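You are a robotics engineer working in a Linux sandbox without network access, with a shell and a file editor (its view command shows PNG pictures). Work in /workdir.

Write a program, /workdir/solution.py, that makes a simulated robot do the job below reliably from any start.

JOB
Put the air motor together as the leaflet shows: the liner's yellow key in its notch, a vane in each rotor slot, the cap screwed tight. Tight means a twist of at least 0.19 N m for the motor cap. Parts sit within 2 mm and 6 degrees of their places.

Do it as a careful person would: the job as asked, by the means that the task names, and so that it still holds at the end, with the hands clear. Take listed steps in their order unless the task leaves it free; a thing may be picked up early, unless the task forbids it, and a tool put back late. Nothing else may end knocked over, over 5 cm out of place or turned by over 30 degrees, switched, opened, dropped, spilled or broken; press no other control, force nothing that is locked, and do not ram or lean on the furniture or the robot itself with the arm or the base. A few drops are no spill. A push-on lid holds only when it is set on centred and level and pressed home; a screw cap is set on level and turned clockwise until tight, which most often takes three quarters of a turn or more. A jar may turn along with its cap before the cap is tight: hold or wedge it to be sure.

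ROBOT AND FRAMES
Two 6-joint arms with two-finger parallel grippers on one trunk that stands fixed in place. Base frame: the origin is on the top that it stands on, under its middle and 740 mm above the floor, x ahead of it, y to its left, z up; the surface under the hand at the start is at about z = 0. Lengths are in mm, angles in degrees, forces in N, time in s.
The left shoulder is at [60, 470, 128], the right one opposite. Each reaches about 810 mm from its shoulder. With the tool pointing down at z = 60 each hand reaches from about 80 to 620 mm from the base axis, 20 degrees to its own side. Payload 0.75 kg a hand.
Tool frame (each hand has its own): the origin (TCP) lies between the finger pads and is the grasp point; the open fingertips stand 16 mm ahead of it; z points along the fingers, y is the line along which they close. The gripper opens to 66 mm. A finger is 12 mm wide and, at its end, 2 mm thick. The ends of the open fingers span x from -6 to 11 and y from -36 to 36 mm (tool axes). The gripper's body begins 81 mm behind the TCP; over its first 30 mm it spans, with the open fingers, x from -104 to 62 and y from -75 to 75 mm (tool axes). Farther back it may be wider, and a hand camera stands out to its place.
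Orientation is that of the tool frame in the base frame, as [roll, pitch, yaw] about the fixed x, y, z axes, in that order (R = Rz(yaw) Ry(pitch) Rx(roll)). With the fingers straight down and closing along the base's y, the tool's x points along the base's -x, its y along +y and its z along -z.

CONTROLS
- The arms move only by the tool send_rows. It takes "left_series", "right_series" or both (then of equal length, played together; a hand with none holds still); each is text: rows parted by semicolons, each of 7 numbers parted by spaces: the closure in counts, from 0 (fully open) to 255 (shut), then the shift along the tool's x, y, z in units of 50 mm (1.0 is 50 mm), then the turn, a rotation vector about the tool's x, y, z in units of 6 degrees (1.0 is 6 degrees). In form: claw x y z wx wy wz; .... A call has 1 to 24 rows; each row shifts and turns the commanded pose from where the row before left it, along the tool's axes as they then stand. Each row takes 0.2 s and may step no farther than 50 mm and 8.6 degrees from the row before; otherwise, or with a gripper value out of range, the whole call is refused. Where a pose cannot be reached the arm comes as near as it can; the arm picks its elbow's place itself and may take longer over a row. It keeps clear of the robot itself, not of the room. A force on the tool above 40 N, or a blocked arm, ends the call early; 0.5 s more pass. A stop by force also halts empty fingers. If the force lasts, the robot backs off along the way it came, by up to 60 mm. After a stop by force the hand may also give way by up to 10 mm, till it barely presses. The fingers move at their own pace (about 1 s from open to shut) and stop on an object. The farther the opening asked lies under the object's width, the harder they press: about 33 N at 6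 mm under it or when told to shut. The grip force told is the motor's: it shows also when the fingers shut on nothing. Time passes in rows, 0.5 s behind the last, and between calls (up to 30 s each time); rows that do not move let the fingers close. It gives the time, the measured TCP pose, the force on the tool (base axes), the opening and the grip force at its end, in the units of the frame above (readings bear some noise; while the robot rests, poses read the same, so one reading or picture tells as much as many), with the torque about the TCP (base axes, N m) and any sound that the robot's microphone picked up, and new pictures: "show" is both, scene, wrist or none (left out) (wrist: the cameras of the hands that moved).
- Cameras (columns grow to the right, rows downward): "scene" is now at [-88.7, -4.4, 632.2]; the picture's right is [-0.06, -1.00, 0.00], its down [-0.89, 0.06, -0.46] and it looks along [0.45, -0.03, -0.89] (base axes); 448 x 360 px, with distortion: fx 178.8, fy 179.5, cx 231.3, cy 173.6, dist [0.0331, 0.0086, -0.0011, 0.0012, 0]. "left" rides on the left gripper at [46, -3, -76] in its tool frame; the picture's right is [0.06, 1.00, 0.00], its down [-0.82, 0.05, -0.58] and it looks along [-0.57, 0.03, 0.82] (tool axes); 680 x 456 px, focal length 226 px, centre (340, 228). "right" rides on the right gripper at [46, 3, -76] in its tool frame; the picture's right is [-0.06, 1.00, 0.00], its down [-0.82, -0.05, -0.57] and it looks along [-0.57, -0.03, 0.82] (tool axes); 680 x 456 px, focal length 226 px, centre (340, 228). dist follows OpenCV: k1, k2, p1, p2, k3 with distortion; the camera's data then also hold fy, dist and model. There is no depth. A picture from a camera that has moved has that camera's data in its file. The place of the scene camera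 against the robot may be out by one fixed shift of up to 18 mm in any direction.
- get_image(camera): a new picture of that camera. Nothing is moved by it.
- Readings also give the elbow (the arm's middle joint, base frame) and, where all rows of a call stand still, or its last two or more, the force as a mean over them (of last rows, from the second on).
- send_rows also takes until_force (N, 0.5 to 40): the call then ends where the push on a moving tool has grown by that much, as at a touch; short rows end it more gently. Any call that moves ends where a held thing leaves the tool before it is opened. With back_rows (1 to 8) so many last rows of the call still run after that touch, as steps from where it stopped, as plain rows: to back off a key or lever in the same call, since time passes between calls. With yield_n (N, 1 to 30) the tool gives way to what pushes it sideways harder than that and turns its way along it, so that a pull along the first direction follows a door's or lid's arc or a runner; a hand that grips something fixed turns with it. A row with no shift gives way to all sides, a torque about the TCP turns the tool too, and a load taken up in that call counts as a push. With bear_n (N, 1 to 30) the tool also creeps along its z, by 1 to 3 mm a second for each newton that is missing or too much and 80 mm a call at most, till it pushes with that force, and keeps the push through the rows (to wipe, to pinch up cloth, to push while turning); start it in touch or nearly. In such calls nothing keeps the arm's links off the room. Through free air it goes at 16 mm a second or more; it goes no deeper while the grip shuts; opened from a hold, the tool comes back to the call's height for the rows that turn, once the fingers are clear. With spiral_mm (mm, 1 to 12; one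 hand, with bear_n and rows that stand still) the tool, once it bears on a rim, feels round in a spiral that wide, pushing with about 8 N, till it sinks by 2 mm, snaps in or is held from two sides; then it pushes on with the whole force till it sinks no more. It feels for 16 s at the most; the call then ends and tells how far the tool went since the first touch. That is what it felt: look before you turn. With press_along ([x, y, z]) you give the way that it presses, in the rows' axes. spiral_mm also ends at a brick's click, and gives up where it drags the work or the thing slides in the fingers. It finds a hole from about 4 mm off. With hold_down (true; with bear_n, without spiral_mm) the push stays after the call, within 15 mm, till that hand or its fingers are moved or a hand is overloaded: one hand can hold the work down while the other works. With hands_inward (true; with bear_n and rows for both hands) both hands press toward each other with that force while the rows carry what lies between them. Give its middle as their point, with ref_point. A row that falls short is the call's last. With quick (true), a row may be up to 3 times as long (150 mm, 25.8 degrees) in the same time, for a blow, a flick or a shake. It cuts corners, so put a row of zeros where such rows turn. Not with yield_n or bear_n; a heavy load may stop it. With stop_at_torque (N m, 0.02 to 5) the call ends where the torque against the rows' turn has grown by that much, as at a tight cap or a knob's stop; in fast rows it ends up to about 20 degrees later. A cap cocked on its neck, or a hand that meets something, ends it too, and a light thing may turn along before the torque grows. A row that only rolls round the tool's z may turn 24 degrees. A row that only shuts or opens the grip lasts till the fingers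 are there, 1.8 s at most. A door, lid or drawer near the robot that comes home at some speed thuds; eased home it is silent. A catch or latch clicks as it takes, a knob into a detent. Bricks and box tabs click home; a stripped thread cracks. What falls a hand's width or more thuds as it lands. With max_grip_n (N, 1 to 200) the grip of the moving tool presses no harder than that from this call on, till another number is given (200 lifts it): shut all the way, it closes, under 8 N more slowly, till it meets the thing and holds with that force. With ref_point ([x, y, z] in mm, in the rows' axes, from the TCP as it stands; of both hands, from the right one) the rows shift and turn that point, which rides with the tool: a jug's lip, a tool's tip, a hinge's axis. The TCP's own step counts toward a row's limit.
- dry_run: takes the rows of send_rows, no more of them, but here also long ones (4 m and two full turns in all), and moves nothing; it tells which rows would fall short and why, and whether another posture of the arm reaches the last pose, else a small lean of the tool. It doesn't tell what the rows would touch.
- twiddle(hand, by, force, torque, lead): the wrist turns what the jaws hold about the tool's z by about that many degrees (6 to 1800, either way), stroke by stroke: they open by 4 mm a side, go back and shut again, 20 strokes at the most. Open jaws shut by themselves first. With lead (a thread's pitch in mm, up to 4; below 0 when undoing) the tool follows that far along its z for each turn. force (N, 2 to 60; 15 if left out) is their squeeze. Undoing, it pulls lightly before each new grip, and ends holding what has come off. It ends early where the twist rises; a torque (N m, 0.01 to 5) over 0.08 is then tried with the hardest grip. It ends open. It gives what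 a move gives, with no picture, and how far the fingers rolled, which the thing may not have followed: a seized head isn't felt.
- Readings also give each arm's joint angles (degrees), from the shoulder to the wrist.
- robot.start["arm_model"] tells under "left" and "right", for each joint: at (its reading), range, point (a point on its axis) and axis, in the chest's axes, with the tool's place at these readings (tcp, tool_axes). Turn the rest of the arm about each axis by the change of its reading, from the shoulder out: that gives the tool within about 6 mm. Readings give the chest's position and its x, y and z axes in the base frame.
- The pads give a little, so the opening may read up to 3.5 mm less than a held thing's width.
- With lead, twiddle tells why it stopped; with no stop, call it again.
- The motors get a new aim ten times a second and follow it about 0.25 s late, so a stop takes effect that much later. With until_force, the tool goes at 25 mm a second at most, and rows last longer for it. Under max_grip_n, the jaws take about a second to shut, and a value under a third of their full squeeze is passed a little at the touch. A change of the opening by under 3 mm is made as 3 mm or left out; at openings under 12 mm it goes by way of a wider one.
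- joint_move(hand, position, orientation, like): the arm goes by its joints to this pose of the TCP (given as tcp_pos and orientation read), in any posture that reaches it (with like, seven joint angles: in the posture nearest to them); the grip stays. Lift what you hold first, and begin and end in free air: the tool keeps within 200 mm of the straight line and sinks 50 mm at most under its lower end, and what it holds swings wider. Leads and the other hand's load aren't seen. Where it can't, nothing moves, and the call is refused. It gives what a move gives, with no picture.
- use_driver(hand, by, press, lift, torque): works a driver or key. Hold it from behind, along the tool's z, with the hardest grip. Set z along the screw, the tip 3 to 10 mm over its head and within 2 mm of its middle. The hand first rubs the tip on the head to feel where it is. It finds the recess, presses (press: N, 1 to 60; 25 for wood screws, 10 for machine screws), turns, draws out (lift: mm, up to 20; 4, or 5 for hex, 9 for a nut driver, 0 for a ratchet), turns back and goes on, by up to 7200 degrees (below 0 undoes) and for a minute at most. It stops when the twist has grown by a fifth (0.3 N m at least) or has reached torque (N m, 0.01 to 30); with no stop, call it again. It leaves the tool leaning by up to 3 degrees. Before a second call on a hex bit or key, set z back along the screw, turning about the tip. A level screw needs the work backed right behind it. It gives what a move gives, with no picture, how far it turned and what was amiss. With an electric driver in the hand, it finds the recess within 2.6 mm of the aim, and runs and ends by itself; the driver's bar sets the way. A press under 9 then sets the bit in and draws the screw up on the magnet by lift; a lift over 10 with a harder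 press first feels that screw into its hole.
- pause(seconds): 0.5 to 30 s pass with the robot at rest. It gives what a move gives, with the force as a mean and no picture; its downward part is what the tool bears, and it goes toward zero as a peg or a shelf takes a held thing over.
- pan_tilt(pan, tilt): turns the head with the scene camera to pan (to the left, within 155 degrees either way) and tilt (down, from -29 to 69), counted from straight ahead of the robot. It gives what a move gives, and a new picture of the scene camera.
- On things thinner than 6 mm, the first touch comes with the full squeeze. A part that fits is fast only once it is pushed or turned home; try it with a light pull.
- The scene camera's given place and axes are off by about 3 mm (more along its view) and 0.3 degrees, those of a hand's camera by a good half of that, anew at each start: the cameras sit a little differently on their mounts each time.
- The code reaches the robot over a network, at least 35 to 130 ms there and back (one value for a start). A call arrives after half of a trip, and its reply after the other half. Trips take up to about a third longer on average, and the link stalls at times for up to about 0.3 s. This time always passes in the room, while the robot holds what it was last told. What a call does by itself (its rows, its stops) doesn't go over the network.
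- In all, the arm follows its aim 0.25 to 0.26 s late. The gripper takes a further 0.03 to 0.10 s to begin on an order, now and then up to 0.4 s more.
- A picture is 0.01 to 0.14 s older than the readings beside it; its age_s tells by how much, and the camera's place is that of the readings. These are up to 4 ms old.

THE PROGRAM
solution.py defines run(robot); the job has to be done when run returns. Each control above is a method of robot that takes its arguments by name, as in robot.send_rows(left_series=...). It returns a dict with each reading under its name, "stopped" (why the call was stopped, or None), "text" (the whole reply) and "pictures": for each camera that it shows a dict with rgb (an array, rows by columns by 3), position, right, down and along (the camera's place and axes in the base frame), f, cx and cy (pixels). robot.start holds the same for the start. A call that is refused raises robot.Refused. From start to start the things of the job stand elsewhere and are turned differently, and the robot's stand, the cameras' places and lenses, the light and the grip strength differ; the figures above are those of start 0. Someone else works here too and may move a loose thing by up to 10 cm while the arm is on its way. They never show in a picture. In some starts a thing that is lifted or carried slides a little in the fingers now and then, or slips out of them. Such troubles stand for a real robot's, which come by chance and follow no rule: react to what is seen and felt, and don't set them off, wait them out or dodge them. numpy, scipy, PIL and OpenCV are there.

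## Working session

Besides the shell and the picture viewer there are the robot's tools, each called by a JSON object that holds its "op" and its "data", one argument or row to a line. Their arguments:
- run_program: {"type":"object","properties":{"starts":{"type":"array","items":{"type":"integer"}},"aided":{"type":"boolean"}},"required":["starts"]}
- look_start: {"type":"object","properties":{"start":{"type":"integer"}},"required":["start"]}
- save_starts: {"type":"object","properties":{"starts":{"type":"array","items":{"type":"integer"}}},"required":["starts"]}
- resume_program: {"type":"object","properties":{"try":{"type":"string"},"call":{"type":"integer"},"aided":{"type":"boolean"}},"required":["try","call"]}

Start 0 reads:
clock: 0.0
left_tcp_pos: [308.8, 173.2, 243.5]
left_orientation: [179.5, -0.5, 180.0]
left_force: [0.5, 0.1, -0.9]
left_torque: [0.0, 0.01, -0.03]
left_gripper_width: 65.9
left_grip_force: 0.0
left_joint angles: [50.0, 6.0, 0.0, 79.7, 0.1, 95.1, 50.0]
left_elbow: [118.2, 400.9, 420.0]
right_tcp_pos: [333.2, -117.8, 243.3]
right_orientation: [-179.6, -0.4, -180.0]
right_force: [0.2, -0.1, -0.1]
right_torque: [-0.04, 0.01, 0.04]
right_gripper_width: 65.9
right_grip_force: 0.0
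right_joint angles: [52.1, 18.6, 0.0, 61.9, 0.1, 100.1, 52.0]
right_elbow: [152.9, -350.1, 392.9]
chest position: [0.0, -0.1, 128.0]
chest axes: [[1.0, -0.0004, 0.0], [0.0004, 1.0, 0.0], [0.0, 0.0, 1.0]]
head pan, tilt: [-3.6, 62.9]
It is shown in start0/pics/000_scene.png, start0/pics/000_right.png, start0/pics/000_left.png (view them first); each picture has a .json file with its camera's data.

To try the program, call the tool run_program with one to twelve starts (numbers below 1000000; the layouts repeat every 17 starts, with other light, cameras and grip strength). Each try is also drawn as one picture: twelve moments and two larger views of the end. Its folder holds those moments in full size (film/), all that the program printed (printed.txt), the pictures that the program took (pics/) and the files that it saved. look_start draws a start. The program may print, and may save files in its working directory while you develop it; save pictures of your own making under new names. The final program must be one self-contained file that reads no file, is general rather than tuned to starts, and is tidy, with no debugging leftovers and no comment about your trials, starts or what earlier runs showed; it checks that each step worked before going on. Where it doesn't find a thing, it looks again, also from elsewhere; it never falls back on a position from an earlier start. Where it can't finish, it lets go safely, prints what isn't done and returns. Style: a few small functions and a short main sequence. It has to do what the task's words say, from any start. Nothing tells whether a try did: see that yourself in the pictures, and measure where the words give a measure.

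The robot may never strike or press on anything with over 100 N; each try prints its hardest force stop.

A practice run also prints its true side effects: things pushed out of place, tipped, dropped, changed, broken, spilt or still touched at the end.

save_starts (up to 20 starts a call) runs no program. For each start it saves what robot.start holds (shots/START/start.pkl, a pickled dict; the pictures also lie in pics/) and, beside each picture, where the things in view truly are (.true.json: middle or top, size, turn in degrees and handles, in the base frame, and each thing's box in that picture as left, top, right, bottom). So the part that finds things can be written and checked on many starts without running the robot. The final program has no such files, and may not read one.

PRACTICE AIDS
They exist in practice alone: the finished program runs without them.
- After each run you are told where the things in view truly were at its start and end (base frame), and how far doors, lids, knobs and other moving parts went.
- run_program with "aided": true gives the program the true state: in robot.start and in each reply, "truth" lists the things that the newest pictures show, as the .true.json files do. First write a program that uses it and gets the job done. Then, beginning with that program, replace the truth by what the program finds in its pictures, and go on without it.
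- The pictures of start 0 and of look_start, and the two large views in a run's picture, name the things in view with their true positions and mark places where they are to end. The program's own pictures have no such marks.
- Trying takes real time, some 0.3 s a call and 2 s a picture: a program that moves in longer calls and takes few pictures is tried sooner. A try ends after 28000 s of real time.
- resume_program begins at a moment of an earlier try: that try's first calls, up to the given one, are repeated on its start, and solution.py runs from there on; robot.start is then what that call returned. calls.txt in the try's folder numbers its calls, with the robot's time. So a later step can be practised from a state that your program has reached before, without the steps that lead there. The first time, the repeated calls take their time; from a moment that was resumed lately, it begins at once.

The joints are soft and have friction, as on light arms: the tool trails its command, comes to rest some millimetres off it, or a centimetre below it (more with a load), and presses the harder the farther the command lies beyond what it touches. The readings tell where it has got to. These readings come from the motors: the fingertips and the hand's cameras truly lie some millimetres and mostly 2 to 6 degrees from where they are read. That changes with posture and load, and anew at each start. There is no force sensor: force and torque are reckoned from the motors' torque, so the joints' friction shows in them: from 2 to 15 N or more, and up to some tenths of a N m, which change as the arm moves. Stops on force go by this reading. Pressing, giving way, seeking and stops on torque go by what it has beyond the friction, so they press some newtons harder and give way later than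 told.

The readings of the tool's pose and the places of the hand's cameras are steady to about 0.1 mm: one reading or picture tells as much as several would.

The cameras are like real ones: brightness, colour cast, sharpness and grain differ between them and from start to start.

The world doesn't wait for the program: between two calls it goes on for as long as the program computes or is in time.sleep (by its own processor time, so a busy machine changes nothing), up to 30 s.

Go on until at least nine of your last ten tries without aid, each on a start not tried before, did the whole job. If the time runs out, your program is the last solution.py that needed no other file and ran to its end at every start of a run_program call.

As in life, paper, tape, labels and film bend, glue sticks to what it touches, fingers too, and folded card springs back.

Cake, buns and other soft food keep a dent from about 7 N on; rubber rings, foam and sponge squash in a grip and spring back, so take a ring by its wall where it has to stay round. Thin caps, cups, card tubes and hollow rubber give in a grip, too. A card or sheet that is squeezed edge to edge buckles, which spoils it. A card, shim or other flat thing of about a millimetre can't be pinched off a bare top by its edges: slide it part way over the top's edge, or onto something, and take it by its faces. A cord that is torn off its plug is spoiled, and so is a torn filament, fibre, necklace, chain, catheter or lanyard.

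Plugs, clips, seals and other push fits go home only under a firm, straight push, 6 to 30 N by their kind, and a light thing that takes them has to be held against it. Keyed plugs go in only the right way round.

```bash
cd /workdir; ls -laR . | head -50; nproc; free -g; python3 -c "import cv2, scipy, numpy; print(cv2.__version__, scipy.__version__, numpy.__version__)"; for f in start0/pics/*.json; do echo $f; cat $f; echo; done
```

```text
.:
total 16
drwxr-xr-x  4 agent agent 4096 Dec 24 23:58 .
drwxr-xr-x 22 root  root  4096 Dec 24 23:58 ..
drwxr-xr-x  2 agent agent 4096 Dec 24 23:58 pics
drwxr-xr-x  3 agent agent 4096 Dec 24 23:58 start0

./pics:
total 8
drwxr-xr-x 2 agent agent 4096 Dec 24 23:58 .
drwxr-xr-x 4 agent agent 4096 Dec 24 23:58 ..

./start0:
total 12
drwxr-xr-x 3 agent agent 4096 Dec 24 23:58 .
drwxr-xr-x 4 agent agent 4096 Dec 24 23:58 ..
drwxr-xr-x 2 agent agent 4096 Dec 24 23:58 pics

./start0/pics:
total 964
drwxr-xr-x 2 agent agent   4096 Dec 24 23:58 .
drwxr-xr-x 3 agent agent   4096 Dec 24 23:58 ..
-rw-r--r-- 1 agent agent    194 Jan  1  1970 000_left.json
-rw-r--r-- 1 agent agent 373634 Jan  1  1970 000_left.png
-rw-r--r-- 1 agent agent    197 Jan  1  1970 000_right.json
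-rw-r--r-- 1 agent agent 392669 Jan  1  1970 000_right.png
-rw-r--r-- 1 agent agent    272 Jan  1  1970 000_scene.json
-rw-r--r-- 1 agent agent 196309 Jan  1  1970 000_scene.png
2
               total        used        free      shared  buff/cache   available
Mem:               3           0           3           0           0           3
Swap:              0           0           0
4.12.0 1.16.1 2.3.5
start0/pics/000_left.json
{"position": [263.2, 169.2, 321.0], "right": [-0.0599, 0.9982, 0.0085], "down": [0.8215, 0.0445, 0.5685], "along": [0.5671, 0.041, -0.8227], "f": 226.0, "cx": 340.0, "cy": 228.0, "age_s": 0.112}
start0/pics/000_right.json
{"position": [286.8, -114.3, 319.7], "right": [0.0585, 0.9982, -0.0074], "down": [0.8209, -0.0439, 0.5694], "along": [0.568, -0.0395, -0.8221], "f": 226.0, "cx": 340.0, "cy": 228.0, "age_s": 0.115}
start0/pics/000_scene.json
{"position": [-88.7, -4.4, 632.2], "right": [-0.0626, -0.998, 0.0], "down": [-0.8887, 0.0557, -0.4551], "along": [0.4542, -0.0285, -0.8904], "f": 178.8, "cx": 231.3, "cy": 173.6, "fy": 179.5, "dist": [0.0331, 0.0086, -0.0011, 0.0012, 0], "model": "radial", "age_s": 0.106}
```

View /workdir/start0/pics/000_scene.png

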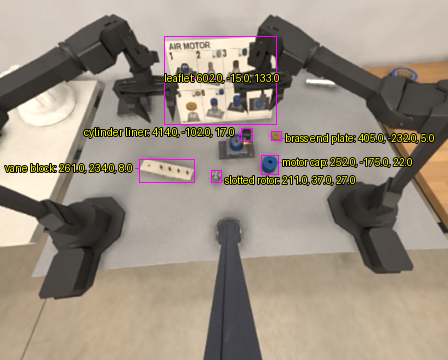

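View /workdir/start0/pics/000_right.png

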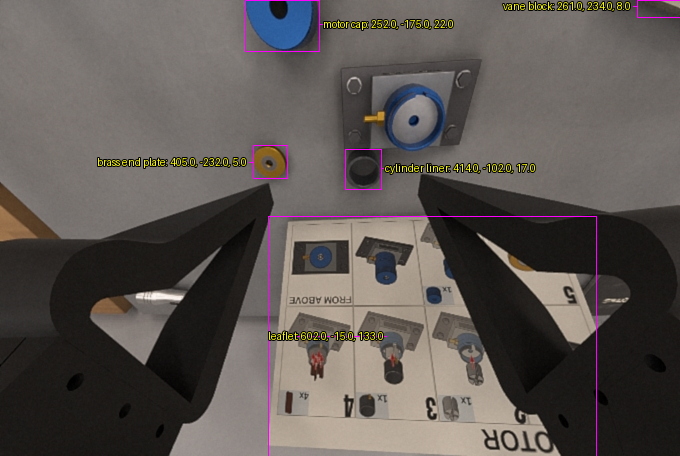

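View /workdir/start0/pics/000_left.png

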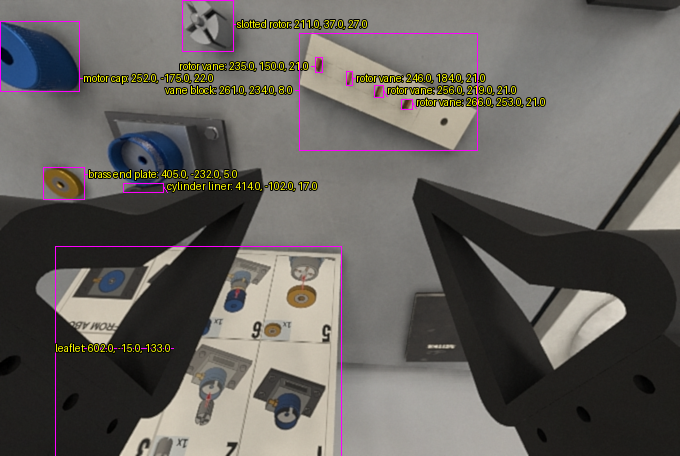

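{"op": "save_starts", "data": {
  "starts": [0,1,2,3,4,5,6,7,8,9,10,11,12,13,14,15,16]
}}

```text
shots/0: start.pkl, pics/000_scene.true.json, pics/000_right.true.json, pics/000_left.true.json
shots/1: start.pkl, pics/000_scene.true.json, pics/000_right.true.json, pics/000_left.true.json
shots/2: start.pkl, pics/000_scene.true.json, pics/000_right.true.json, pics/000_left.true.json
shots/3: start.pkl, pics/000_scene.true.json, pics/000_right.true.json, pics/000_left.true.json
shots/4: start.pkl, pics/000_scene.true.json, pics/000_right.true.json, pics/000_left.true.json
shots/5: start.pkl, pics/000_scene.true.json, pics/000_right.true.json, pics/000_left.true.json
shots/6: start.pkl, pics/000_scene.true.json, pics/000_right.true.json, pics/000_left.true.json
shots/7: start.pkl, pics/000_scene.true.json, pics/000_right.true.json, pics/000_left.true.json
shots/8: start.pkl, pics/000_scene.true.json, pics/000_right.true.json, pics/000_left.true.json
shots/9: start.pkl, pics/000_scene.true.json, pics/000_right.true.json, pics/000_left.true.json
shots/10: start.pkl, pics/000_scene.true.json, pics/000_right.true.json, pics/000_left.true.json
shots/11: start.pkl, pics/000_scene.true.json, pics/000_right.true.json, pics/000_left.true.json
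shots/12: start.pkl, pics/000_scene.true.json, pics/000_right.true.json, pics/000_left.true.json
shots/13: start.pkl, pics/000_scene.true.json, pics/000_right.true.json, pics/000_left.true.json
shots/14: start.pkl, pics/000_scene.true.json, pics/000_right.true.json, pics/000_left.true.json
shots/15: start.pkl, pics/000_scene.true.json, pics/000_right.true.json, pics/000_left.true.json
shots/16: start.pkl, pics/000_scene.true.json, pics/000_right.true.json, pics/000_left.true.json
```

{"op": "look_start", "data": {
  "start": 1
}}

```text
clock: 0.0
left_tcp_pos: [382.7, 353.2, 284.0]
left_orientation: [179.8, -0.5, 180.0]
left_force: [0.7, -0.5, -0.2]
left_torque: [0.0, 0.04, 0.03]
left_gripper_width: 66.0
left_grip_force: 0.0
left_joint angles: [19.9, -1.8, 0.0, 81.4, 0.0, 101.0, 19.8]
left_elbow: [107.1, 453.1, 430.0]
right_tcp_pos: [396.0, -469.7, 204.7]
right_orientation: [180.0, -0.6, 179.9]
right_force: [1.1, -0.8, 0.2]
right_torque: [-0.02, -0.02, -0.05]
right_gripper_width: 66.0
right_grip_force: 0.1
right_joint angles: [0.1, -3.9, 0.0, 99.0, 0.0, 85.4, 0.1]
right_elbow: [99.2, -469.9, 431.0]
chest position: [0.1, -0.0, 128.0]
chest axes: [[1.0, 0.0, 0.0], [0.0, 1.0, 0.0], [0.0, 0.0, 1.0]]
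head pan, tilt: [14.0, 55.7]
pictures: runs/002_start1/pics/000_scene.png, runs/002_start1/pics/000_right.png, runs/002_start1/pics/000_left.png
```

```bash
cd /workdir; ls -R shots/0; for f in shots/0/pics/*.true.json; do echo $f; cat $f; echo; done; python3 -c "
import pickle
d=pickle.load(open('shots/0/start.pkl','rb'))
for k,v in d.items():
    if k=='pictures':
        for c,p in v.items(): print(c,{a:(b if a!='rgb' else b.shape) for a,b in p.items()})
    else: print(k,':',v)
"
```

```text
shots/0:
pics
start.pkl

shots/0/pics:
000_left.json
000_left.png
000_left.true.json
000_right.json
000_right.png
000_right.true.json
000_scene.json
000_scene.png
000_scene.true.json
shots/0/pics/000_left.true.json
{"time_s": 0.0, "things": [{"name": "slotted rotor", "centre": [211.0, 37.0, 27.0], "size": [34.0, 34.0, 53.0], "yaw": -149.0, "tilt": 0, "foot_top_z": [0.0, 53.0], "box": [182, 0, 233, 51]}, {"name": "rotor vane", "centre": [266.0, 253.0, 21.0], "size": [10.0, 3.0, 33.0], "yaw": -17.0, "tilt": 0, "foot_top_z": [4.0, 37.0], "box": [401, 99, 412, 109]}, {"name": "rotor vane", "centre": [256.0, 219.0, 21.0], "size": [10.0, 3.0, 33.0], "yaw": -17.0, "tilt": 0, "foot_top_z": [4.0, 37.0], "box": [374, 85, 383, 97]}, {"name": "rotor vane", "centre": [246.0, 184.0, 21.0], "size": [10.0, 3.0, 33.0], "yaw": -17.0, "tilt": 0, "foot_top_z": [4.0, 37.0], "box": [346, 71, 352, 85]}, {"name": "rotor vane", "centre": [235.0, 150.0, 21.0], "size": [10.0, 3.0, 33.0], "yaw": -17.0, "tilt": 0, "foot_top_z": [4.0, 37.0], "box": [315, 57, 322, 72]}, {"name": "cylinder liner", "centre": [414.0, -102.0, 17.0], "size": [46.0, 49.0, 34.0], "yaw": 23.0, "tilt": 0, "foot_top_z": [0.0, 34.0], "box": [123, 183, 163, 192]}, {"name": "brass end plate", "centre": [405.0, -232.0, 5.0], "size": [46.0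, 46.0, 10.0], "yaw": 168.0, "tilt": 0, "foot_top_z": [0.0, 10.0], "box": [43, 167, 84, 199]}, {"name": "motor cap", "centre": [252.0, -175.0, 22.0], "size": [59.0, 59.0, 43.0], "yaw": 152.0, "tilt": 0, "foot_top_z": [0.0, 43.0], "box": [0, 21, 79, 91]}, {"name": "vane block", "centre": [261.0, 234.0, 8.0], "size": [210.0, 50.0, 15.0], "yaw": -107.0, "tilt": 0, "foot_top_z": [0.0, 15.0], "box": [299, 33, 477, 150]}, {"name": "leaflet", "centre": [602.0, -15.0, 133.0], "size": [420.0, 193.0, 265.0], "yaw": -88.0, "tilt": 0, "foot_top_z": [0.0, 265.0], "box": [55, 246, 341, 456]}]}
shots/0/pics/000_right.true.json
{"time_s": 0.0, "things": [{"name": "slotted rotor", "centre": [211.0, 37.0, 27.0], "size": [34.0, 34.0, 53.0], "yaw": -149.0, "tilt": 0, "foot_top_z": [0.0, 53.0]}, {"name": "rotor vane", "centre": [266.0, 253.0, 21.0], "size": [10.0, 3.0, 33.0], "yaw": -17.0, "tilt": 0, "foot_top_z": [4.0, 37.0]}, {"name": "rotor vane", "centre": [256.0, 219.0, 21.0], "size": [10.0, 3.0, 33.0], "yaw": -17.0, "tilt": 0, "foot_top_z": [4.0, 37.0]}, {"name": "rotor vane", "centre": [246.0, 184.0, 21.0], "size": [10.0, 3.0, 33.0], "yaw": -17.0, "tilt": 0, "foot_top_z": [4.0, 37.0]}, {"name": "rotor vane", "centre": [235.0, 150.0, 21.0], "size": [10.0, 3.0, 33.0], "yaw": -17.0, "tilt": 0, "foot_top_z": [4.0, 37.0]}, {"name": "cylinder liner", "centre": [414.0, -102.0, 17.0], "size": [46.0, 49.0, 34.0], "yaw": 23.0, "tilt": 0, "foot_top_z": [0.0, 34.0], "box": [345, 149, 381, 189]}, {"name": "brass end plate", "centre": [405.0, -232.0, 5.0], "size": [46.0, 46.0, 10.0], "yaw": 168.0, "tilt": 0, "foot_top_z": [0.0, 10.0], "box": [253, 145, 287, 178]}, {"name": "motor cap", "centre": [252.0, -175.0, 22.0], "size": [59.0, 59.0, 43.0], "yaw": 152.0, "tilt": 0, "foot_top_z": [0.0, 43.0], "box":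 [245, 0, 319, 51]}, {"name": "vane block", "centre": [261.0, 234.0, 8.0], "size": [210.0, 50.0, 15.0], "yaw": -107.0, "tilt": 0, "foot_top_z": [0.0, 15.0], "box": [637, 0, 680, 17]}, {"name": "leaflet", "centre": [602.0, -15.0, 133.0], "size": [420.0, 193.0, 265.0], "yaw": -88.0, "tilt": 0, "foot_top_z": [0.0, 265.0], "box": [268, 216, 596, 456]}]}
shots/0/pics/000_scene.true.json
{"time_s": 0.0, "things": [{"name": "slotted rotor", "centre": [211.0, 37.0, 27.0], "size": [34.0, 34.0, 53.0], "yaw": -149.0, "tilt": 0, "foot_top_z": [0.0, 53.0], "box": [211, 170, 221, 182]}, {"name": "rotor vane", "centre": [266.0, 253.0, 21.0], "size": [10.0, 3.0, 33.0], "yaw": -17.0, "tilt": 0, "foot_top_z": [4.0, 37.0]}, {"name": "rotor vane", "centre": [256.0, 219.0, 21.0], "size": [10.0, 3.0, 33.0], "yaw": -17.0, "tilt": 0, "foot_top_z": [4.0, 37.0]}, {"name": "rotor vane", "centre": [246.0, 184.0, 21.0], "size": [10.0, 3.0, 33.0], "yaw": -17.0, "tilt": 0, "foot_top_z": [4.0, 37.0]}, {"name": "rotor vane", "centre": [235.0, 150.0, 21.0], "size": [10.0, 3.0, 33.0], "yaw": -17.0, "tilt": 0, "foot_top_z": [4.0, 37.0]}, {"name": "cylinder liner", "centre": [414.0, -102.0, 17.0], "size": [46.0, 49.0, 34.0], "yaw": 23.0, "tilt": 0, "foot_top_z": [0.0, 34.0], "box": [241, 128, 252, 140]}, {"name": "brass end plate", "centre": [405.0, -232.0, 5.0], "size": [46.0, 46.0, 10.0], "yaw": 168.0, "tilt": 0, "foot_top_z": [0.0, 10.0], "box": [271, 131, 281, 140]}, {"name": "motor cap", "centre": [252.0, -175.0, 22.0], "size": [59.0, 59.0, 43.0], "yaw": 152.0, "tilt": 0, "foot_top_z": [0.0, 43.0], "box": [261, 155, 278, 174]}, {"name": "vane block", "centre": [261.0, 234.0, 8.0], "size": [210.0, 50.0, 15.0], "yaw": -107.0, "tilt": 0, "foot_top_z": [0.0, 15.0], "box": [139, 159, 194, 182]}, {"name": "leaflet",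 "centre": [602.0, -15.0, 133.0], "size": [420.0, 193.0, 265.0], "yaw": -88.0, "tilt": 0, "foot_top_z": [0.0, 265.0], "box": [164, 36, 276, 124]}]}
stopped : None
text : clock: 0.0
left_tcp_pos: [308.8, 173.2, 243.5]
left_orientation: [179.5, -0.5, 180.0]
left_force: [0.5, 0.1, -0.9]
left_torque: [0.0, 0.01, -0.03]
left_gripper_width: 65.9
left_grip_force: 0.0
left_joint angles: [50.0, 6.0, 0.0, 79.7, 0.1, 95.1, 50.0]
left_elbow: [118.2, 400.9, 420.0]
right_tcp_pos: [333.2, -117.8, 243.3]
right_orientation: [-179.6, -0.4, -180.0]
right_force: [0.2, -0.1, -0.1]
right_torque: [-0.04, 0.01, 0.04]
right_gripper_width: 65.9
right_grip_force: 0.0
right_joint angles: [52.1, 18.6, 0.0, 61.9, 0.1, 100.1, 52.0]
right_elbow: [152.9, -350.1, 392.9]
chest position: [0.0, -0.1, 128.0]
chest axes: [[1.0, -0.0004, 0.0], [0.0004, 1.0, 0.0], [0.0, 0.0, 1.0]]
head pan, tilt: [-3.6, 62.9]
clock : 0.0
left_tcp_pos : [308.8, 173.2, 243.5]
left_orientation : [179.5, -0.5, 180.0]
left_force : [0.5, 0.1, -0.9]
left_torque : [0.0, 0.01, -0.03]
left_gripper_width : 65.9
left_grip_force : 0.0
left_joint angles : [50.0, 6.0, 0.0, 79.7, 0.1, 95.1, 50.0]
left_elbow : [118.2, 400.9, 420.0]
right_tcp_pos : [333.2, -117.8, 243.3]
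right_orientation : [-179.6, -0.4, -180.0]
right_force : [0.2, -0.1, -0.1]
right_torque : [-0.04, 0.01, 0.04]
right_gripper_width : 65.9
right_grip_force : 0.0
right_joint angles : [52.1, 18.6, 0.0, 61.9, 0.1, 100.1, 52.0]
right_elbow : [152.9, -350.1, 392.9]
chest position : [0.0, -0.1, 128.0]
chest axes : [[1.0, -0.0004, 0.0], [0.0004, 1.0, 0.0], [0.0, 0.0, 1.0]]
head pan, tilt : [-3.6, 62.9]
scene {'position': array([-88.7,  -4.4, 632.2]), 'right': array([-0.0626, -0.998 ,  0.    ]), 'down': array([-0.8887,  0.0557, -0.4551]), 'along': array([ 0.4542, -0.0285, -0.8904]), 'f': 178.8, 'cx': 231.3, 'cy': 173.6, 'fy': 179.5, 'dist': array([ 0.0331,  0.0086, -0.0011,  0.0012,  0.    ]), 'model': 'radial', 'age_s': 0.106, 'rgb': (360, 448, 3)}
right {'position': array([ 286.8, -114.3,  319.7]), 'right': array([ 0.0585,  0.9982, -0.0074]), 'down': array([ 0.8209, -0.0439,  0.5694]), 'along': array([ 0.568 , -0.0395, -0.8221]), 'f': 226.0, 'cx': 340.0, 'cy': 228.0, 'age_s': 0.115, 'rgb': (456, 680, 3)}
left {'position': array([263.2, 169.2, 321. ]), 'right': array([-0.0599,  0.9982,  0.0085]), 'down': array([0.8215, 0.0445, 0.5685]), 'along': array([ 0.5671,  0.041 , -0.8227]), 'f': 226.0, 'cx': 340.0, 'cy': 228.0, 'age_s': 0.112, 'rgb': (456, 680, 3)}
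arm_model : {'left': {'at': [49.99, 5.96, 0.0, 79.68, 0.08, 95.06, 49.95], 'range': [[-175.0, 175.0], [-104.0, 70.0], [0.0, 0.0], [2.0, 178.0], [-175.0, 175.0], [-105.0, 126.0], [-175.0, 175.0]], 'point': [[60.0, 470.0, -48.0], [60.0, 470.0, 0.0], [60.0, 470.0, 0.0], [118.1, 400.8, 292.2], [246.3, 248.0, 307.4], [310.4, 171.6, 315.0], [309.5, 172.5, 210.3]], 'axis': [[0.0, 0.0, -1.0], [0.766, 0.6429, 0.0], [0.0, 0.0, 0.0], [0.766, 0.6429, 0.0], [-0.641, 0.7637, -0.076], [0.766, 0.6428, -0.0015], [0.009, -0.0084, 0.9999]], 'slides': [False, False, False, False, False, False, False], 'tcp': [308.7, 173.3, 115.3], 'tool_axes': [[-1.0, 0.0, 0.0082], [0.0, 1.0, 0.0084], [-0.0082, 0.0084, -0.9999]]}, 'right': {'at': [52.15, 18.58, 0.0, 61.93, 0.12, 100.06, 52.05], 'range': [[-175.0, 175.0], [-104.0, 70.0], [0.0, 0.0], [2.0, 178.0], [-175.0, 175.0], [-105.0, 126.0], [-175.0, 175.0]], 'point': [[60.0, -470.0, -48.0], [60.0, -470.0, 0.0], [60.0, -470.0, 0.0], [153.3, -349.9, 265.4], [274.3, -194.2, 298.4], [334.9, -116.3, 314.9], [334.0, -117.0, 210.2]], 'axis': [[0.0, 0.0, 1.0], [-0.7896, 0.6136, 0.0], [0.0, 0.0, 0.0], [-0.7896, 0.6136, 0.0], [0.6052, 0.7788, 0.1649], [-0.7898, 0.6133, 0.0021], [-0.0077, -0.0066, -0.9999]], 'slides': [False, False, False, False, False, False, False], 'tcp': [333.4, -117.6, 115.2], 'tool_axes': [[-1.0, -0.0013, 0.0069], [-0.0013, 1.0, -0.0065], [-0.0069, -0.0066, -1.0]]}}
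```

View /workdir/runs/002_start1/pics/000_scene.png

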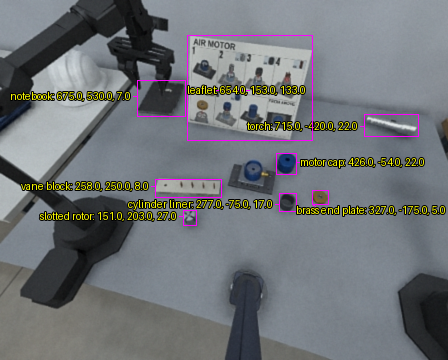

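```bash
cd /workdir; mkdir -p view; cat > mont.py <<'E'
import pickle, json, numpy as np, cv2
ims=[]
for s in range(17):
    d=pickle.load(open(f'shots/{s}/start.pkl','rb'))
    im=d['scene']['rgb'] if 'scene' in d else d['pictures']['scene']['rgb']
    im=im.copy(); cv2.putText(im,str(s),(5,20),0,0.7,(255,0,0),2)
    ims.append(im)
    t=json.load(open(f'shots/{s}/pics/000_scene.true.json'))['things']
    print(s,d['left_tcp_pos'],d['right_tcp_pos'],d['head pan, tilt'],d['pictures']['scene']['position'],d['chest position'])
    for x in t: print('    ',x['name'],x['centre'],x['size'],x['yaw'])
ims.append(np.zeros_like(ims[0]))
for k in range(2):
    m=np.vstack([np.hstack(ims[9*k+3*i:9*k+3*i+3]) for i in range(3)])
    cv2.imwrite(f'view/m{k}.png',m[...,::-1])
E
python3 mont.py | grep -v -e notebook -e torch | awk '/rotor vane/{c++; if(c%4!=1) next} {print}'
```

```text
0 [308.8, 173.2, 243.5] [333.2, -117.8, 243.3] [-3.6, 62.9] [-88.7  -4.4 632.2] [0.0, -0.1, 128.0]
     slotted rotor [211.0, 37.0, 27.0] [34.0, 34.0, 53.0] -149.0
     rotor vane [266.0, 253.0, 21.0] [10.0, 3.0, 33.0] -17.0
     cylinder liner [414.0, -102.0, 17.0] [46.0, 49.0, 34.0] 23.0
     brass end plate [405.0, -232.0, 5.0] [46.0, 46.0, 10.0] 168.0
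     motor cap [252.0, -175.0, 22.0] [59.0, 59.0, 43.0] 152.0
     vane block [261.0, 234.0, 8.0] [210.0, 50.0, 15.0] -107.0
     leaflet [602.0, -15.0, 133.0] [420.0, 193.0, 265.0] -88.0
1 [382.7, 353.2, 284.0] [396.0, -469.7, 204.7] [14.0, 55.7] [-80.9  19.7 641.9] [0.1, -0.0, 128.0]
     slotted rotor [151.0, 203.0, 27.0] [34.0, 34.0, 53.0] -105.0
     rotor vane [275.0, 163.0, 21.0] [10.0, 3.0, 33.0] 11.0
     cylinder liner [277.0, -75.0, 17.0] [46.0, 49.0, 34.0] 13.0
     brass end plate [327.0, -175.0, 5.0] [46.0, 46.0, 10.0] 75.0
     motor cap [426.0, -54.0, 22.0] [59.0, 59.0, 43.0] 71.0
     vane block [258.0, 250.0, 8.0] [210.0, 50.0, 15.0] -79.0
     leaflet [654.0, 153.0, 133.0] [420.0, 193.0, 265.0] -90.0
2 [334.8, 116.4, 242.0] [301.4, -185.5, 243.8] [-3.2, 62.5] [-88.   -3.9 632.7] [-0.2, -0.1, 128.0]
     slotted rotor [443.0, -28.0, 27.0] [34.0, 34.0, 53.0] -49.0
     rotor vane [444.0, 44.0, 21.0] [10.0, 3.0, 33.0] 29.0
     cylinder liner [172.0, -275.0, 17.0] [46.0, 49.0, 34.0] 147.0
     brass end plate [372.0, -284.0, 5.0] [46.0, 46.0, 10.0] -154.0
     motor cap [271.0, -120.0, 22.0] [59.0, 59.0, 43.0] -136.0
     vane block [401.0, 121.0, 8.0] [210.0, 50.0, 15.0] -61.0
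     leaflet [635.0, -113.0, 133.0] [420.0, 193.0, 265.0] -89.0
3 [363.9, 322.1, 243.9] [396.2, -469.8, 238.4] [-2.0, 67.8] [-96.   -2.3 626.5] [-0.2, 0.0, 128.1]
     slotted rotor [165.0, 287.0, 27.0] [34.0, 34.0, 53.0] -98.0
     cylinder liner [423.0, 28.0, 17.0] [46.0, 49.0, 34.0] 101.0
     brass end plate [424.0, -190.0, 5.0] [46.0, 46.0, 10.0] 179.0
     motor cap [132.0, -346.0, 22.0] [59.0, 59.0, 43.0] 150.0
     vane block [272.0, 246.0, 8.0] [210.0, 50.0, 15.0] -94.0
     leaflet [635.0, 95.0, 133.0] [420.0, 193.0, 265.0] -86.0
4 [334.8, 116.2, 273.1] [329.6, -130.3, 270.9] [-13.9, 60.0] [-86.5 -18.1 636. ] [-0.0, -0.2, 128.1]
     slotted rotor [244.0, -9.0, 27.0] [34.0, 34.0, 53.0] -23.0
     rotor vane [283.0, 151.0, 21.0] [10.0, 3.0, 33.0] -28.0
     cylinder liner [305.0, -244.0, 17.0] [46.0, 49.0, 34.0] -145.0
     brass end plate [372.0, -40.0, 5.0] [46.0, 46.0, 10.0] 87.0
     motor cap [85.0, -75.0, 22.0] [59.0, 59.0, 43.0] 102.0
     vane block [273.0, 133.0, 8.0] [210.0, 50.0, 15.0] -118.0
     leaflet [538.0, 8.0, 133.0] [420.0, 193.0, 265.0] -84.0
5 [307.0, 408.6, 349.2] [395.9, -470.3, 204.6] [-11.6, 68.7] [-98.7 -12.5 625.4] [-0.2, -0.1, 127.9]
     slotted rotor [279.0, 244.0, 27.0] [34.0, 34.0, 53.0] -103.0
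     cylinder liner [196.0, -361.0, 17.0] [46.0, 49.0, 34.0] -84.0
     brass end plate [179.0, -71.0, 5.0] [46.0, 46.0, 10.0] -18.0
     motor cap [30.0, 103.0, 22.0] [59.0, 59.0, 43.0] 80.0
     vane block [189.0, 235.0, 8.0] [210.0, 50.0, 15.0] -76.0
     masking tape [565.0, -820.0, 13.0] [112.0, 112.0, 25.0] -90.0
6 [363.3, 256.2, 243.7] [281.1, -71.9, 268.8] [-7.8, 53.2] [-76.1 -11.5 645.5] [0.1, 0.1, 128.0]
     slotted rotor [199.0, 95.0, 27.0] [34.0, 34.0, 53.0] 108.0
     rotor vane [313.0, 228.0, 21.0] [10.0, 3.0, 33.0] 34.0
     cylinder liner [276.0, 63.0, 17.0] [46.0, 49.0, 34.0] 50.0
     brass end plate [173.0, -191.0, 5.0] [46.0, 46.0, 10.0] 0.0
     motor cap [185.0, -286.0, 22.0] [59.0, 59.0, 43.0] 93.0
     vane block [304.0, 241.0, 8.0] [210.0, 50.0, 15.0] -56.0
     leaflet [503.0, -124.0, 133.0] [420.0, 193.0, 265.0] -93.0
7 [334.4, 117.9, 242.6] [329.1, -131.6, 242.9] [-11.9, 63.2] [-90.5 -14.6 631.8] [0.2, 0.0, 128.0]
     slotted rotor [404.0, 225.0, 27.0] [34.0, 34.0, 53.0] 55.0
     rotor vane [239.0, 142.0, 21.0] [10.0, 3.0, 33.0] 9.0
     cylinder liner [384.0, -173.0, 17.0] [46.0, 49.0, 34.0] 119.0
     brass end plate [306.0, -349.0, 5.0] [46.0, 46.0, 10.0] 13.0
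     motor cap [264.0, -50.0, 22.0] [59.0, 59.0, 43.0] -98.0
     vane block [237.0, 157.0, 8.0] [210.0, 50.0, 15.0] -81.0
     leaflet [623.0, -127.0, 133.0] [420.0, 193.0, 265.0] -73.0
8 [267.9, 373.6, 351.9] [395.7, -470.3, 204.7] [-4.1, 63.5] [-89.7  -5.  631.5] [-0.0, -0.1, 128.1]
     slotted rotor [198.0, 199.0, 27.0] [34.0, 34.0, 53.0] 5.0
     rotor vane [97.0, 244.0, 21.0] [10.0, 3.0, 33.0] -11.0
     cylinder liner [90.0, -160.0, 17.0] [46.0, 49.0, 34.0] 170.0
     brass end plate [200.0, -147.0, 5.0] [46.0, 46.0, 10.0] 72.0
     motor cap [260.0, -247.0, 22.0] [59.0, 59.0, 43.0] -165.0
     vane block [100.0, 260.0, 8.0] [210.0, 50.0, 15.0] -101.0
9 [315.4, 161.7, 243.3] [328.4, -133.7, 242.8] [2.5, 60.3] [-84.8   3.3 635.6] [0.1, 0.0, 127.9]
     slotted rotor [132.0, 3.0, 27.0] [34.0, 34.0, 53.0] -15.0
     rotor vane [322.0, 177.0, 21.0] [10.0, 3.0, 33.0] -3.0
     cylinder liner [214.0, 181.0, 17.0] [46.0, 49.0, 34.0] 126.0
     brass end plate [226.0, -345.0, 5.0] [46.0, 46.0, 10.0] -38.0
     motor cap [94.0, -146.0, 22.0] [59.0, 59.0, 43.0] -67.0
     vane block [326.0, 265.0, 8.0] [210.0, 50.0, 15.0] -93.0
     leaflet [607.0, 57.0, 133.0] [420.0, 193.0, 265.0] -89.0
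10 [309.7, 348.0, 274.4] [396.2, -469.9, 204.5] [7.6, 68.8] [-98.1   8.3 625.4] [0.1, 0.1, 128.0]
     slotted rotor [334.0, 109.0, 27.0] [34.0, 34.0, 53.0] -27.0
     cylinder liner [138.0, 21.0, 17.0] [46.0, 49.0, 34.0] 159.0
     brass end plate [332.0, 8.0, 5.0] [46.0, 46.0, 10.0] -1.0
     motor cap [113.0, -235.0, 22.0] [59.0, 59.0, 43.0] -28.0
     vane block [115.0, 258.0, 8.0] [210.0, 50.0, 15.0] -99.0
11 [381.8, 278.0, 243.6] [285.0, -55.1, 268.4] [3.6, 63.6] [-89.7   4.3 631.4] [-0.0, -0.1, 128.0]
     slotted rotor [101.0, 123.0, 27.0] [34.0, 34.0, 53.0] 143.0
     rotor vane [313.0, 147.0, 21.0] [10.0, 3.0, 33.0] 35.0
     cylinder liner [335.0, -30.0, 17.0] [46.0, 49.0, 34.0] 65.0
     brass end plate [264.0, -210.0, 5.0] [46.0, 46.0, 10.0] 107.0
     motor cap [194.0, -78.0, 22.0] [59.0, 59.0, 43.0] -23.0
     vane block [263.0, 220.0, 8.0] [210.0, 50.0, 15.0] -55.0
     leaflet [559.0, 25.0, 133.0] [420.0, 193.0, 265.0] -84.0
12 [284.4, 388.6, 313.1] [395.7, -470.3, 204.3] [5.4, 55.4] [-78.5   7.7 642.3] [-0.2, -0.2, 128.0]
     slotted rotor [336.0, 315.0, 27.0] [34.0, 34.0, 53.0] 17.0
     cylinder liner [116.0, 36.0, 17.0] [46.0, 49.0, 34.0] -154.0
     brass end plate [115.0, -242.0, 5.0] [46.0, 46.0, 10.0] 148.0
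     motor cap [337.0, -267.0, 22.0] [59.0, 59.0, 43.0] -109.0
     vane block [182.0, 291.0, 8.0] [210.0, 50.0, 15.0] -95.0
13 [290.9, 203.0, 299.9] [288.9, -26.5, 241.6] [14.9, 53.7] [-78.8  21.7 644.7] [-0.1, 0.1, 128.0]
     slotted rotor [181.0, 113.0, 27.0] [34.0, 34.0, 53.0] 59.0
     rotor vane [283.0, 175.0, 21.0] [10.0, 3.0, 33.0] -12.0
     cylinder liner [422.0, 129.0, 17.0] [46.0, 49.0, 34.0] 121.0
     brass end plate [379.0, -162.0, 5.0] [46.0, 46.0, 10.0] 82.0
     motor cap [463.0, -31.0, 22.0] [59.0, 59.0, 43.0] -107.0
     vane block [294.0, 226.0, 8.0] [210.0, 50.0, 15.0] -102.0
     leaflet [631.0, 16.0, 133.0] [420.0, 193.0, 265.0] -88.0
14 [316.3, 274.5, 244.8] [289.7, -20.0, 241.7] [6.7, 62.9] [-89.1   8.3 632.2] [0.1, 0.1, 127.9]
     slotted rotor [375.0, 217.0, 27.0] [34.0, 34.0, 53.0] 169.0
     cylinder liner [102.0, -71.0, 17.0] [46.0, 49.0, 34.0] 54.0
     brass end plate [258.0, -217.0, 5.0] [46.0, 46.0, 10.0] -113.0
     motor cap [322.0, -48.0, 22.0] [59.0, 59.0, 43.0] 145.0
     vane block [124.0, 229.0, 8.0] [210.0, 50.0, 15.0] -94.0
     leaflet [552.0, 117.0, 133.0] [420.0, 193.0, 265.0] -81.0
15 [339.4, 101.9, 242.2] [312.5, -168.4, 291.8] [-20.5, 61.2] [-90.7 -25.8 634.4] [0.0, 0.1, 128.2]
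     slotted rotor [316.0, 52.0, 27.0] [34.0, 34.0, 53.0] 176.0
     rotor vane [106.0, 113.0, 21.0] [10.0, 3.0, 33.0] -26.0
     cylinder liner [220.0, -241.0, 17.0] [46.0, 49.0, 34.0] -12.0
     brass end plate [307.0, -207.0, 5.0] [46.0, 46.0, 10.0] -165.0
     motor cap [229.0, -517.0, 22.0] [59.0, 59.0, 43.0] 76.0
     leaflet [504.0, -205.0, 133.0] [420.0, 193.0, 265.0] -77.0
     vane block [129.0, 160.0, 8.0] [210.0, 50.0, 15.0] -116.0
16 [325.6, 140.2, 243.2] [316.8, -158.4, 243.0] [-11.8, 57.4] [-82.4 -16.2 639.5] [-0.1, -0.0, 128.0]
     slotted rotor [385.0, -35.0, 17.0] [34.0, 34.0, 53.0] -88.0
     rotor vane [292.0, 78.0, 21.0] [10.0, 3.0, 33.0] -24.0
     cylinder liner [282.0, -226.0, 17.0] [46.0, 49.0, 34.0] -107.0
     brass end plate [169.0, -65.0, 5.0] [46.0, 46.0, 10.0] -60.0
     motor cap [298.0, -349.0, 22.0] [59.0, 59.0, 43.0] 172.0
     vane block [328.0, 159.0, 8.0] [210.0, 50.0, 15.0] -114.0
     leaflet [559.0, -133.0, 133.0] [420.0, 193.0, 265.0] -106.0
```

View /workdir/view/m0.png

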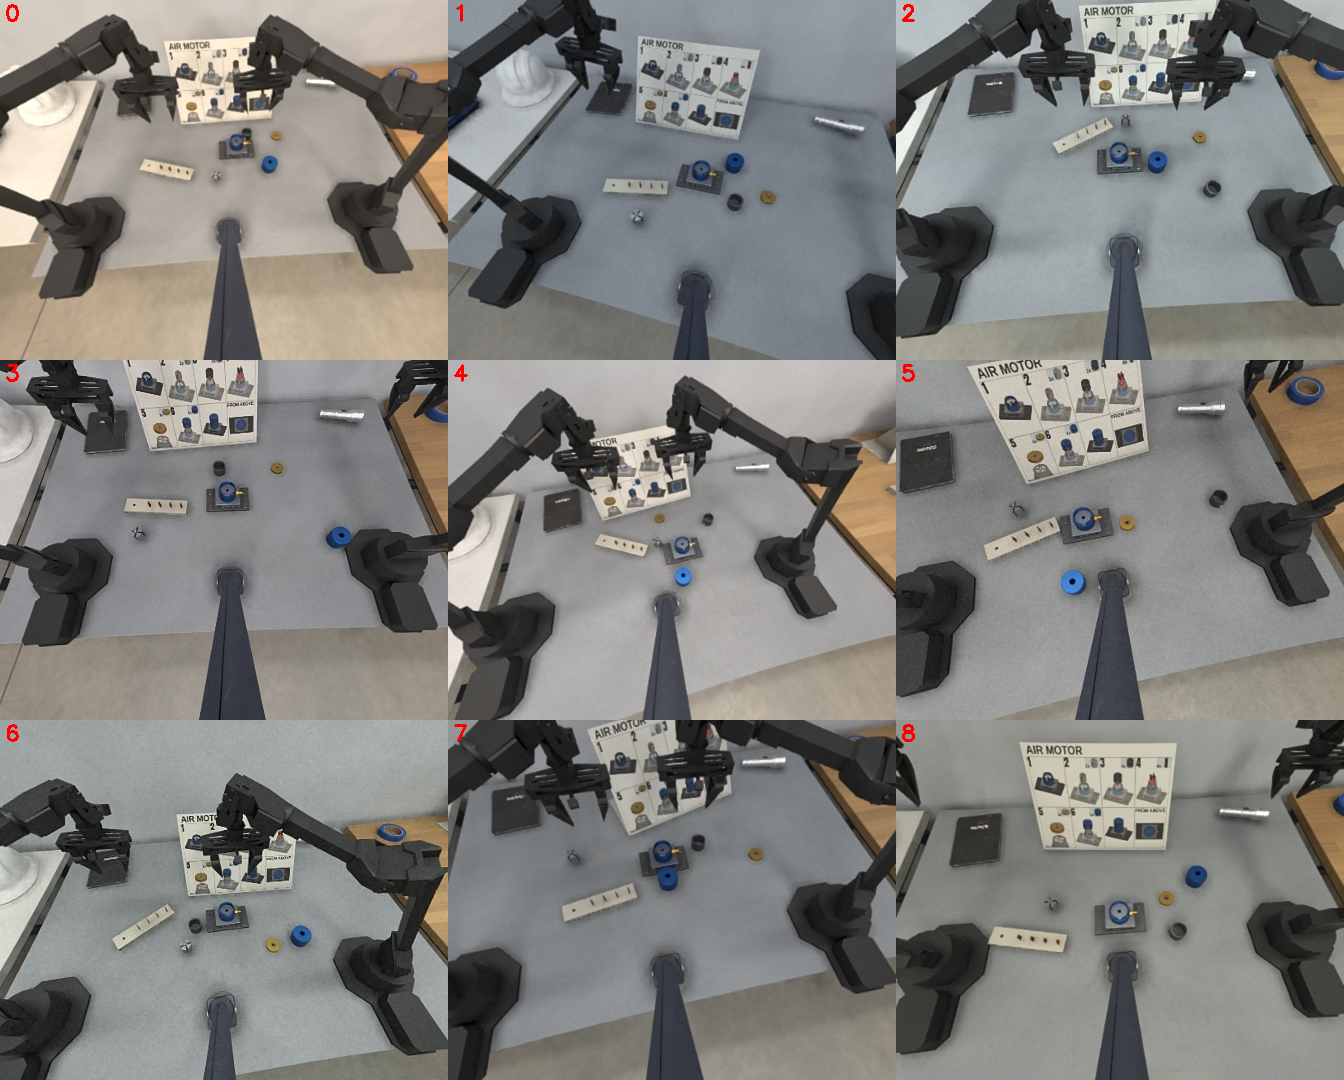

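View /workdir/view/m1.png

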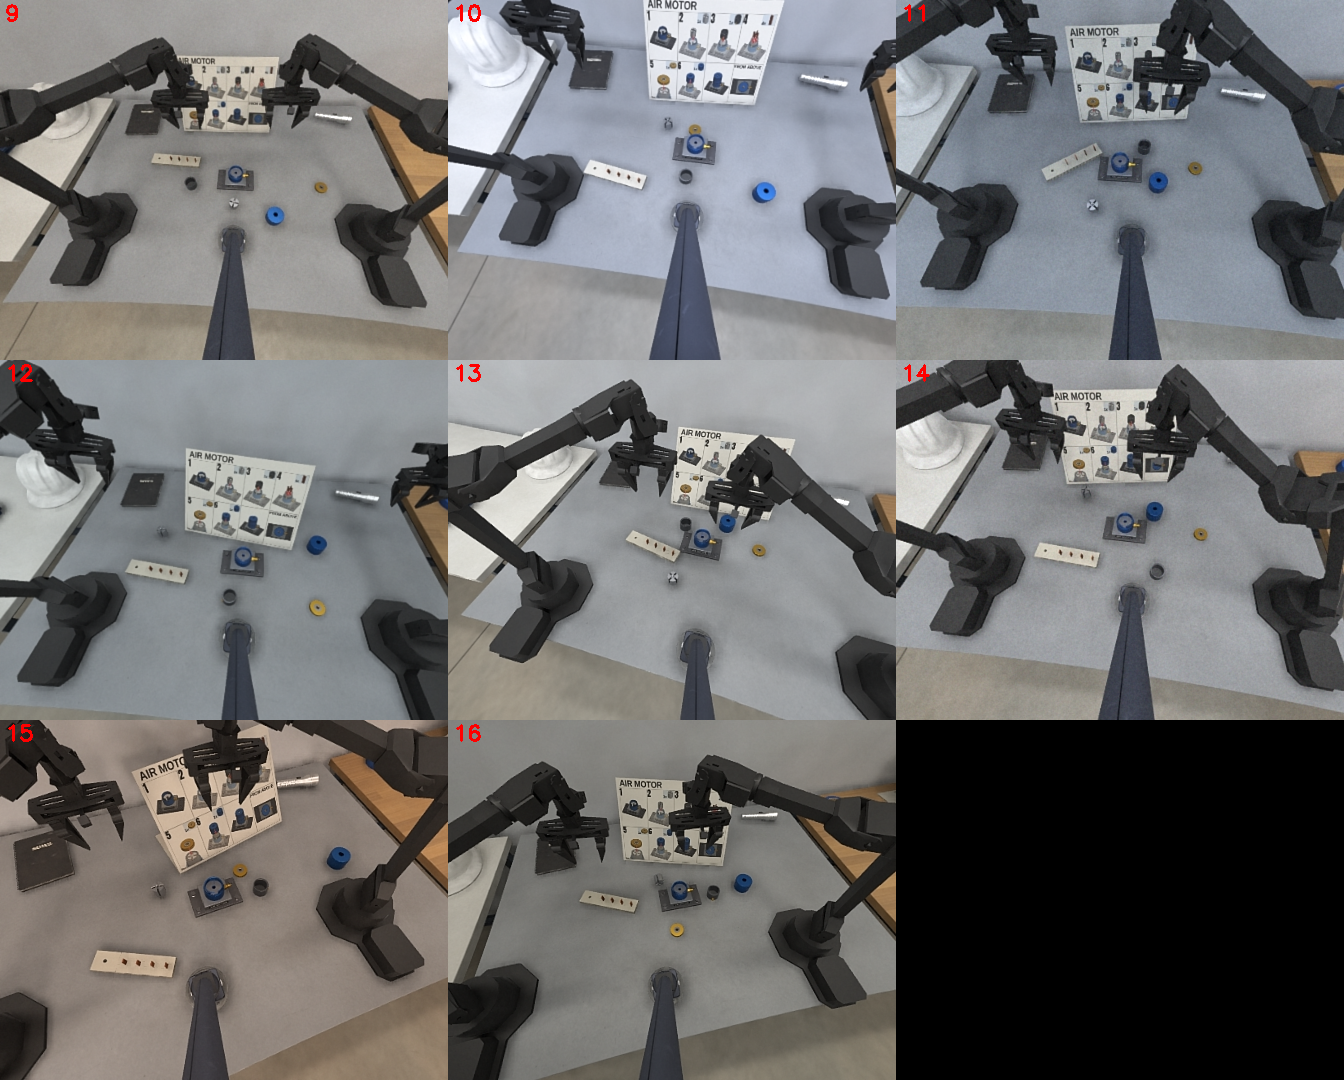

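```bash
cd /workdir; for s in $(seq 0 16); do python3 - <<E
import json
T={}
for c in ('scene','left','right'):
    for x in json.load(open('shots/$s/pics/000_%s.true.json'%c))['things']:
        T.setdefault((x['name'],tuple(x['centre'])),x)
print($s,[(k[0],v['tilt'],v['foot_top_z']) for k,v in T.items() if k[0] in ('slotted rotor','cylinder liner','brass end plate','motor cap')], set(k[0] for k in T)-{'slotted rotor','cylinder liner','brass end plate','motor cap','rotor vane','vane block','leaflet'})
E
done; python3 - <<'E'
import cv2, numpy as np
for s,c in ((16,'left'),(16,'right')):
    im=cv2.imread(f'/workdir/shots/{s}/pics/000_{c}.png')
    cv2.imwrite(f'/workdir/view/{c}.png',im)
a=cv2.imread('/workdir/view/left.png');b=cv2.imread('/workdir/view/right.png')
cv2.imwrite('/workdir/view/a.png',np.hstack([b,a]))
E
```

```text
0 [('slotted rotor', 0, [0.0, 53.0]), ('cylinder liner', 0, [0.0, 34.0]), ('brass end plate', 0, [0.0, 10.0]), ('motor cap', 0, [0.0, 43.0])] set()
1 [('slotted rotor', 0, [0.0, 53.0]), ('cylinder liner', 0, [0.0, 34.0]), ('brass end plate', 0, [0.0, 10.0]), ('motor cap', 0, [0.0, 43.0])] {'torch', 'notebook'}
2 [('slotted rotor', 0, [0.0, 53.0]), ('cylinder liner', 0, [0.0, 34.0]), ('brass end plate', 0, [0.0, 10.0]), ('motor cap', 0, [0.0, 43.0])] set()
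3 [('slotted rotor', 0, [0.0, 53.0]), ('cylinder liner', 0, [0.0, 34.0]), ('brass end plate', 0, [0.0, 10.0]), ('motor cap', 0, [0.0, 43.0])] {'notebook', 'torch'}
4 [('slotted rotor', 0, [0.0, 53.0]), ('cylinder liner', 0, [0.0, 34.0]), ('brass end plate', 0, [0.0, 10.0]), ('motor cap', 0, [0.0, 43.0])] {'notebook'}
5 [('slotted rotor', 0, [0.0, 53.0]), ('cylinder liner', 0, [0.0, 34.0]), ('brass end plate', 0, [0.0, 10.0]), ('motor cap', 0, [0.0, 43.0])] {'masking tape', 'notebook', 'torch'}
6 [('slotted rotor', 0, [0.0, 53.0]), ('cylinder liner', 0, [0.0, 34.0]), ('brass end plate', 0, [0.0, 10.0]), ('motor cap', 0, [0.0, 43.0])] {'notebook'}
7 [('slotted rotor', 0, [0.0, 53.0]), ('cylinder liner', 0, [0.0, 34.0]), ('brass end plate', 0, [0.0, 10.0]), ('motor cap', 0, [0.0, 43.0])] set()
8 [('slotted rotor', 0, [0.0, 53.0]), ('cylinder liner', 0, [0.0, 34.0]), ('brass end plate', 0, [0.0, 10.0]), ('motor cap', 0, [0.0, 43.0])] {'notebook', 'torch'}
9 [('slotted rotor', 0, [0.0, 53.0]), ('cylinder liner', 0, [0.0, 34.0]), ('brass end plate', 0, [0.0, 10.0]), ('motor cap', 0, [0.0, 43.0])] set()
10 [('slotted rotor', 0, [0.0, 53.0]), ('cylinder liner', 0, [0.0, 34.0]), ('brass end plate', 0, [0.0, 10.0]), ('motor cap', 0, [0.0, 43.0])] {'notebook', 'torch'}
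11 [('slotted rotor', 0, [0.0, 53.0]), ('cylinder liner', 0, [0.0, 34.0]), ('brass end plate', 0, [0.0, 10.0]), ('motor cap', 0, [0.0, 43.0])] {'notebook'}
12 [('slotted rotor', 0, [0.0, 53.0]), ('cylinder liner', 0, [0.0, 34.0]), ('brass end plate', 0, [0.0, 10.0]), ('motor cap', 0, [0.0, 43.0])] {'notebook', 'torch'}
13 [('slotted rotor', 0, [0.0, 53.0]), ('cylinder liner', 0, [0.0, 34.0]), ('brass end plate', 0, [0.0, 10.0]), ('motor cap', 0, [0.0, 43.0])] set()
14 [('slotted rotor', 0, [0.0, 53.0]), ('cylinder liner', 0, [0.0, 34.0]), ('brass end plate', 0, [0.0, 10.0]), ('motor cap', 0, [0.0, 43.0])] {'notebook'}
15 [('slotted rotor', 0, [0.0, 53.0]), ('cylinder liner', 0, [0.0, 34.0]), ('brass end plate', 0, [0.0, 10.0]), ('motor cap', 0, [0.0, 43.0])] {'notebook'}
16 [('slotted rotor', 90, [-4.0, 38.0]), ('cylinder liner', 0, [0.0, 34.0]), ('brass end plate', 0, [0.0, 10.0]), ('motor cap', 0, [0.0, 43.0])] {'notebook'}
```

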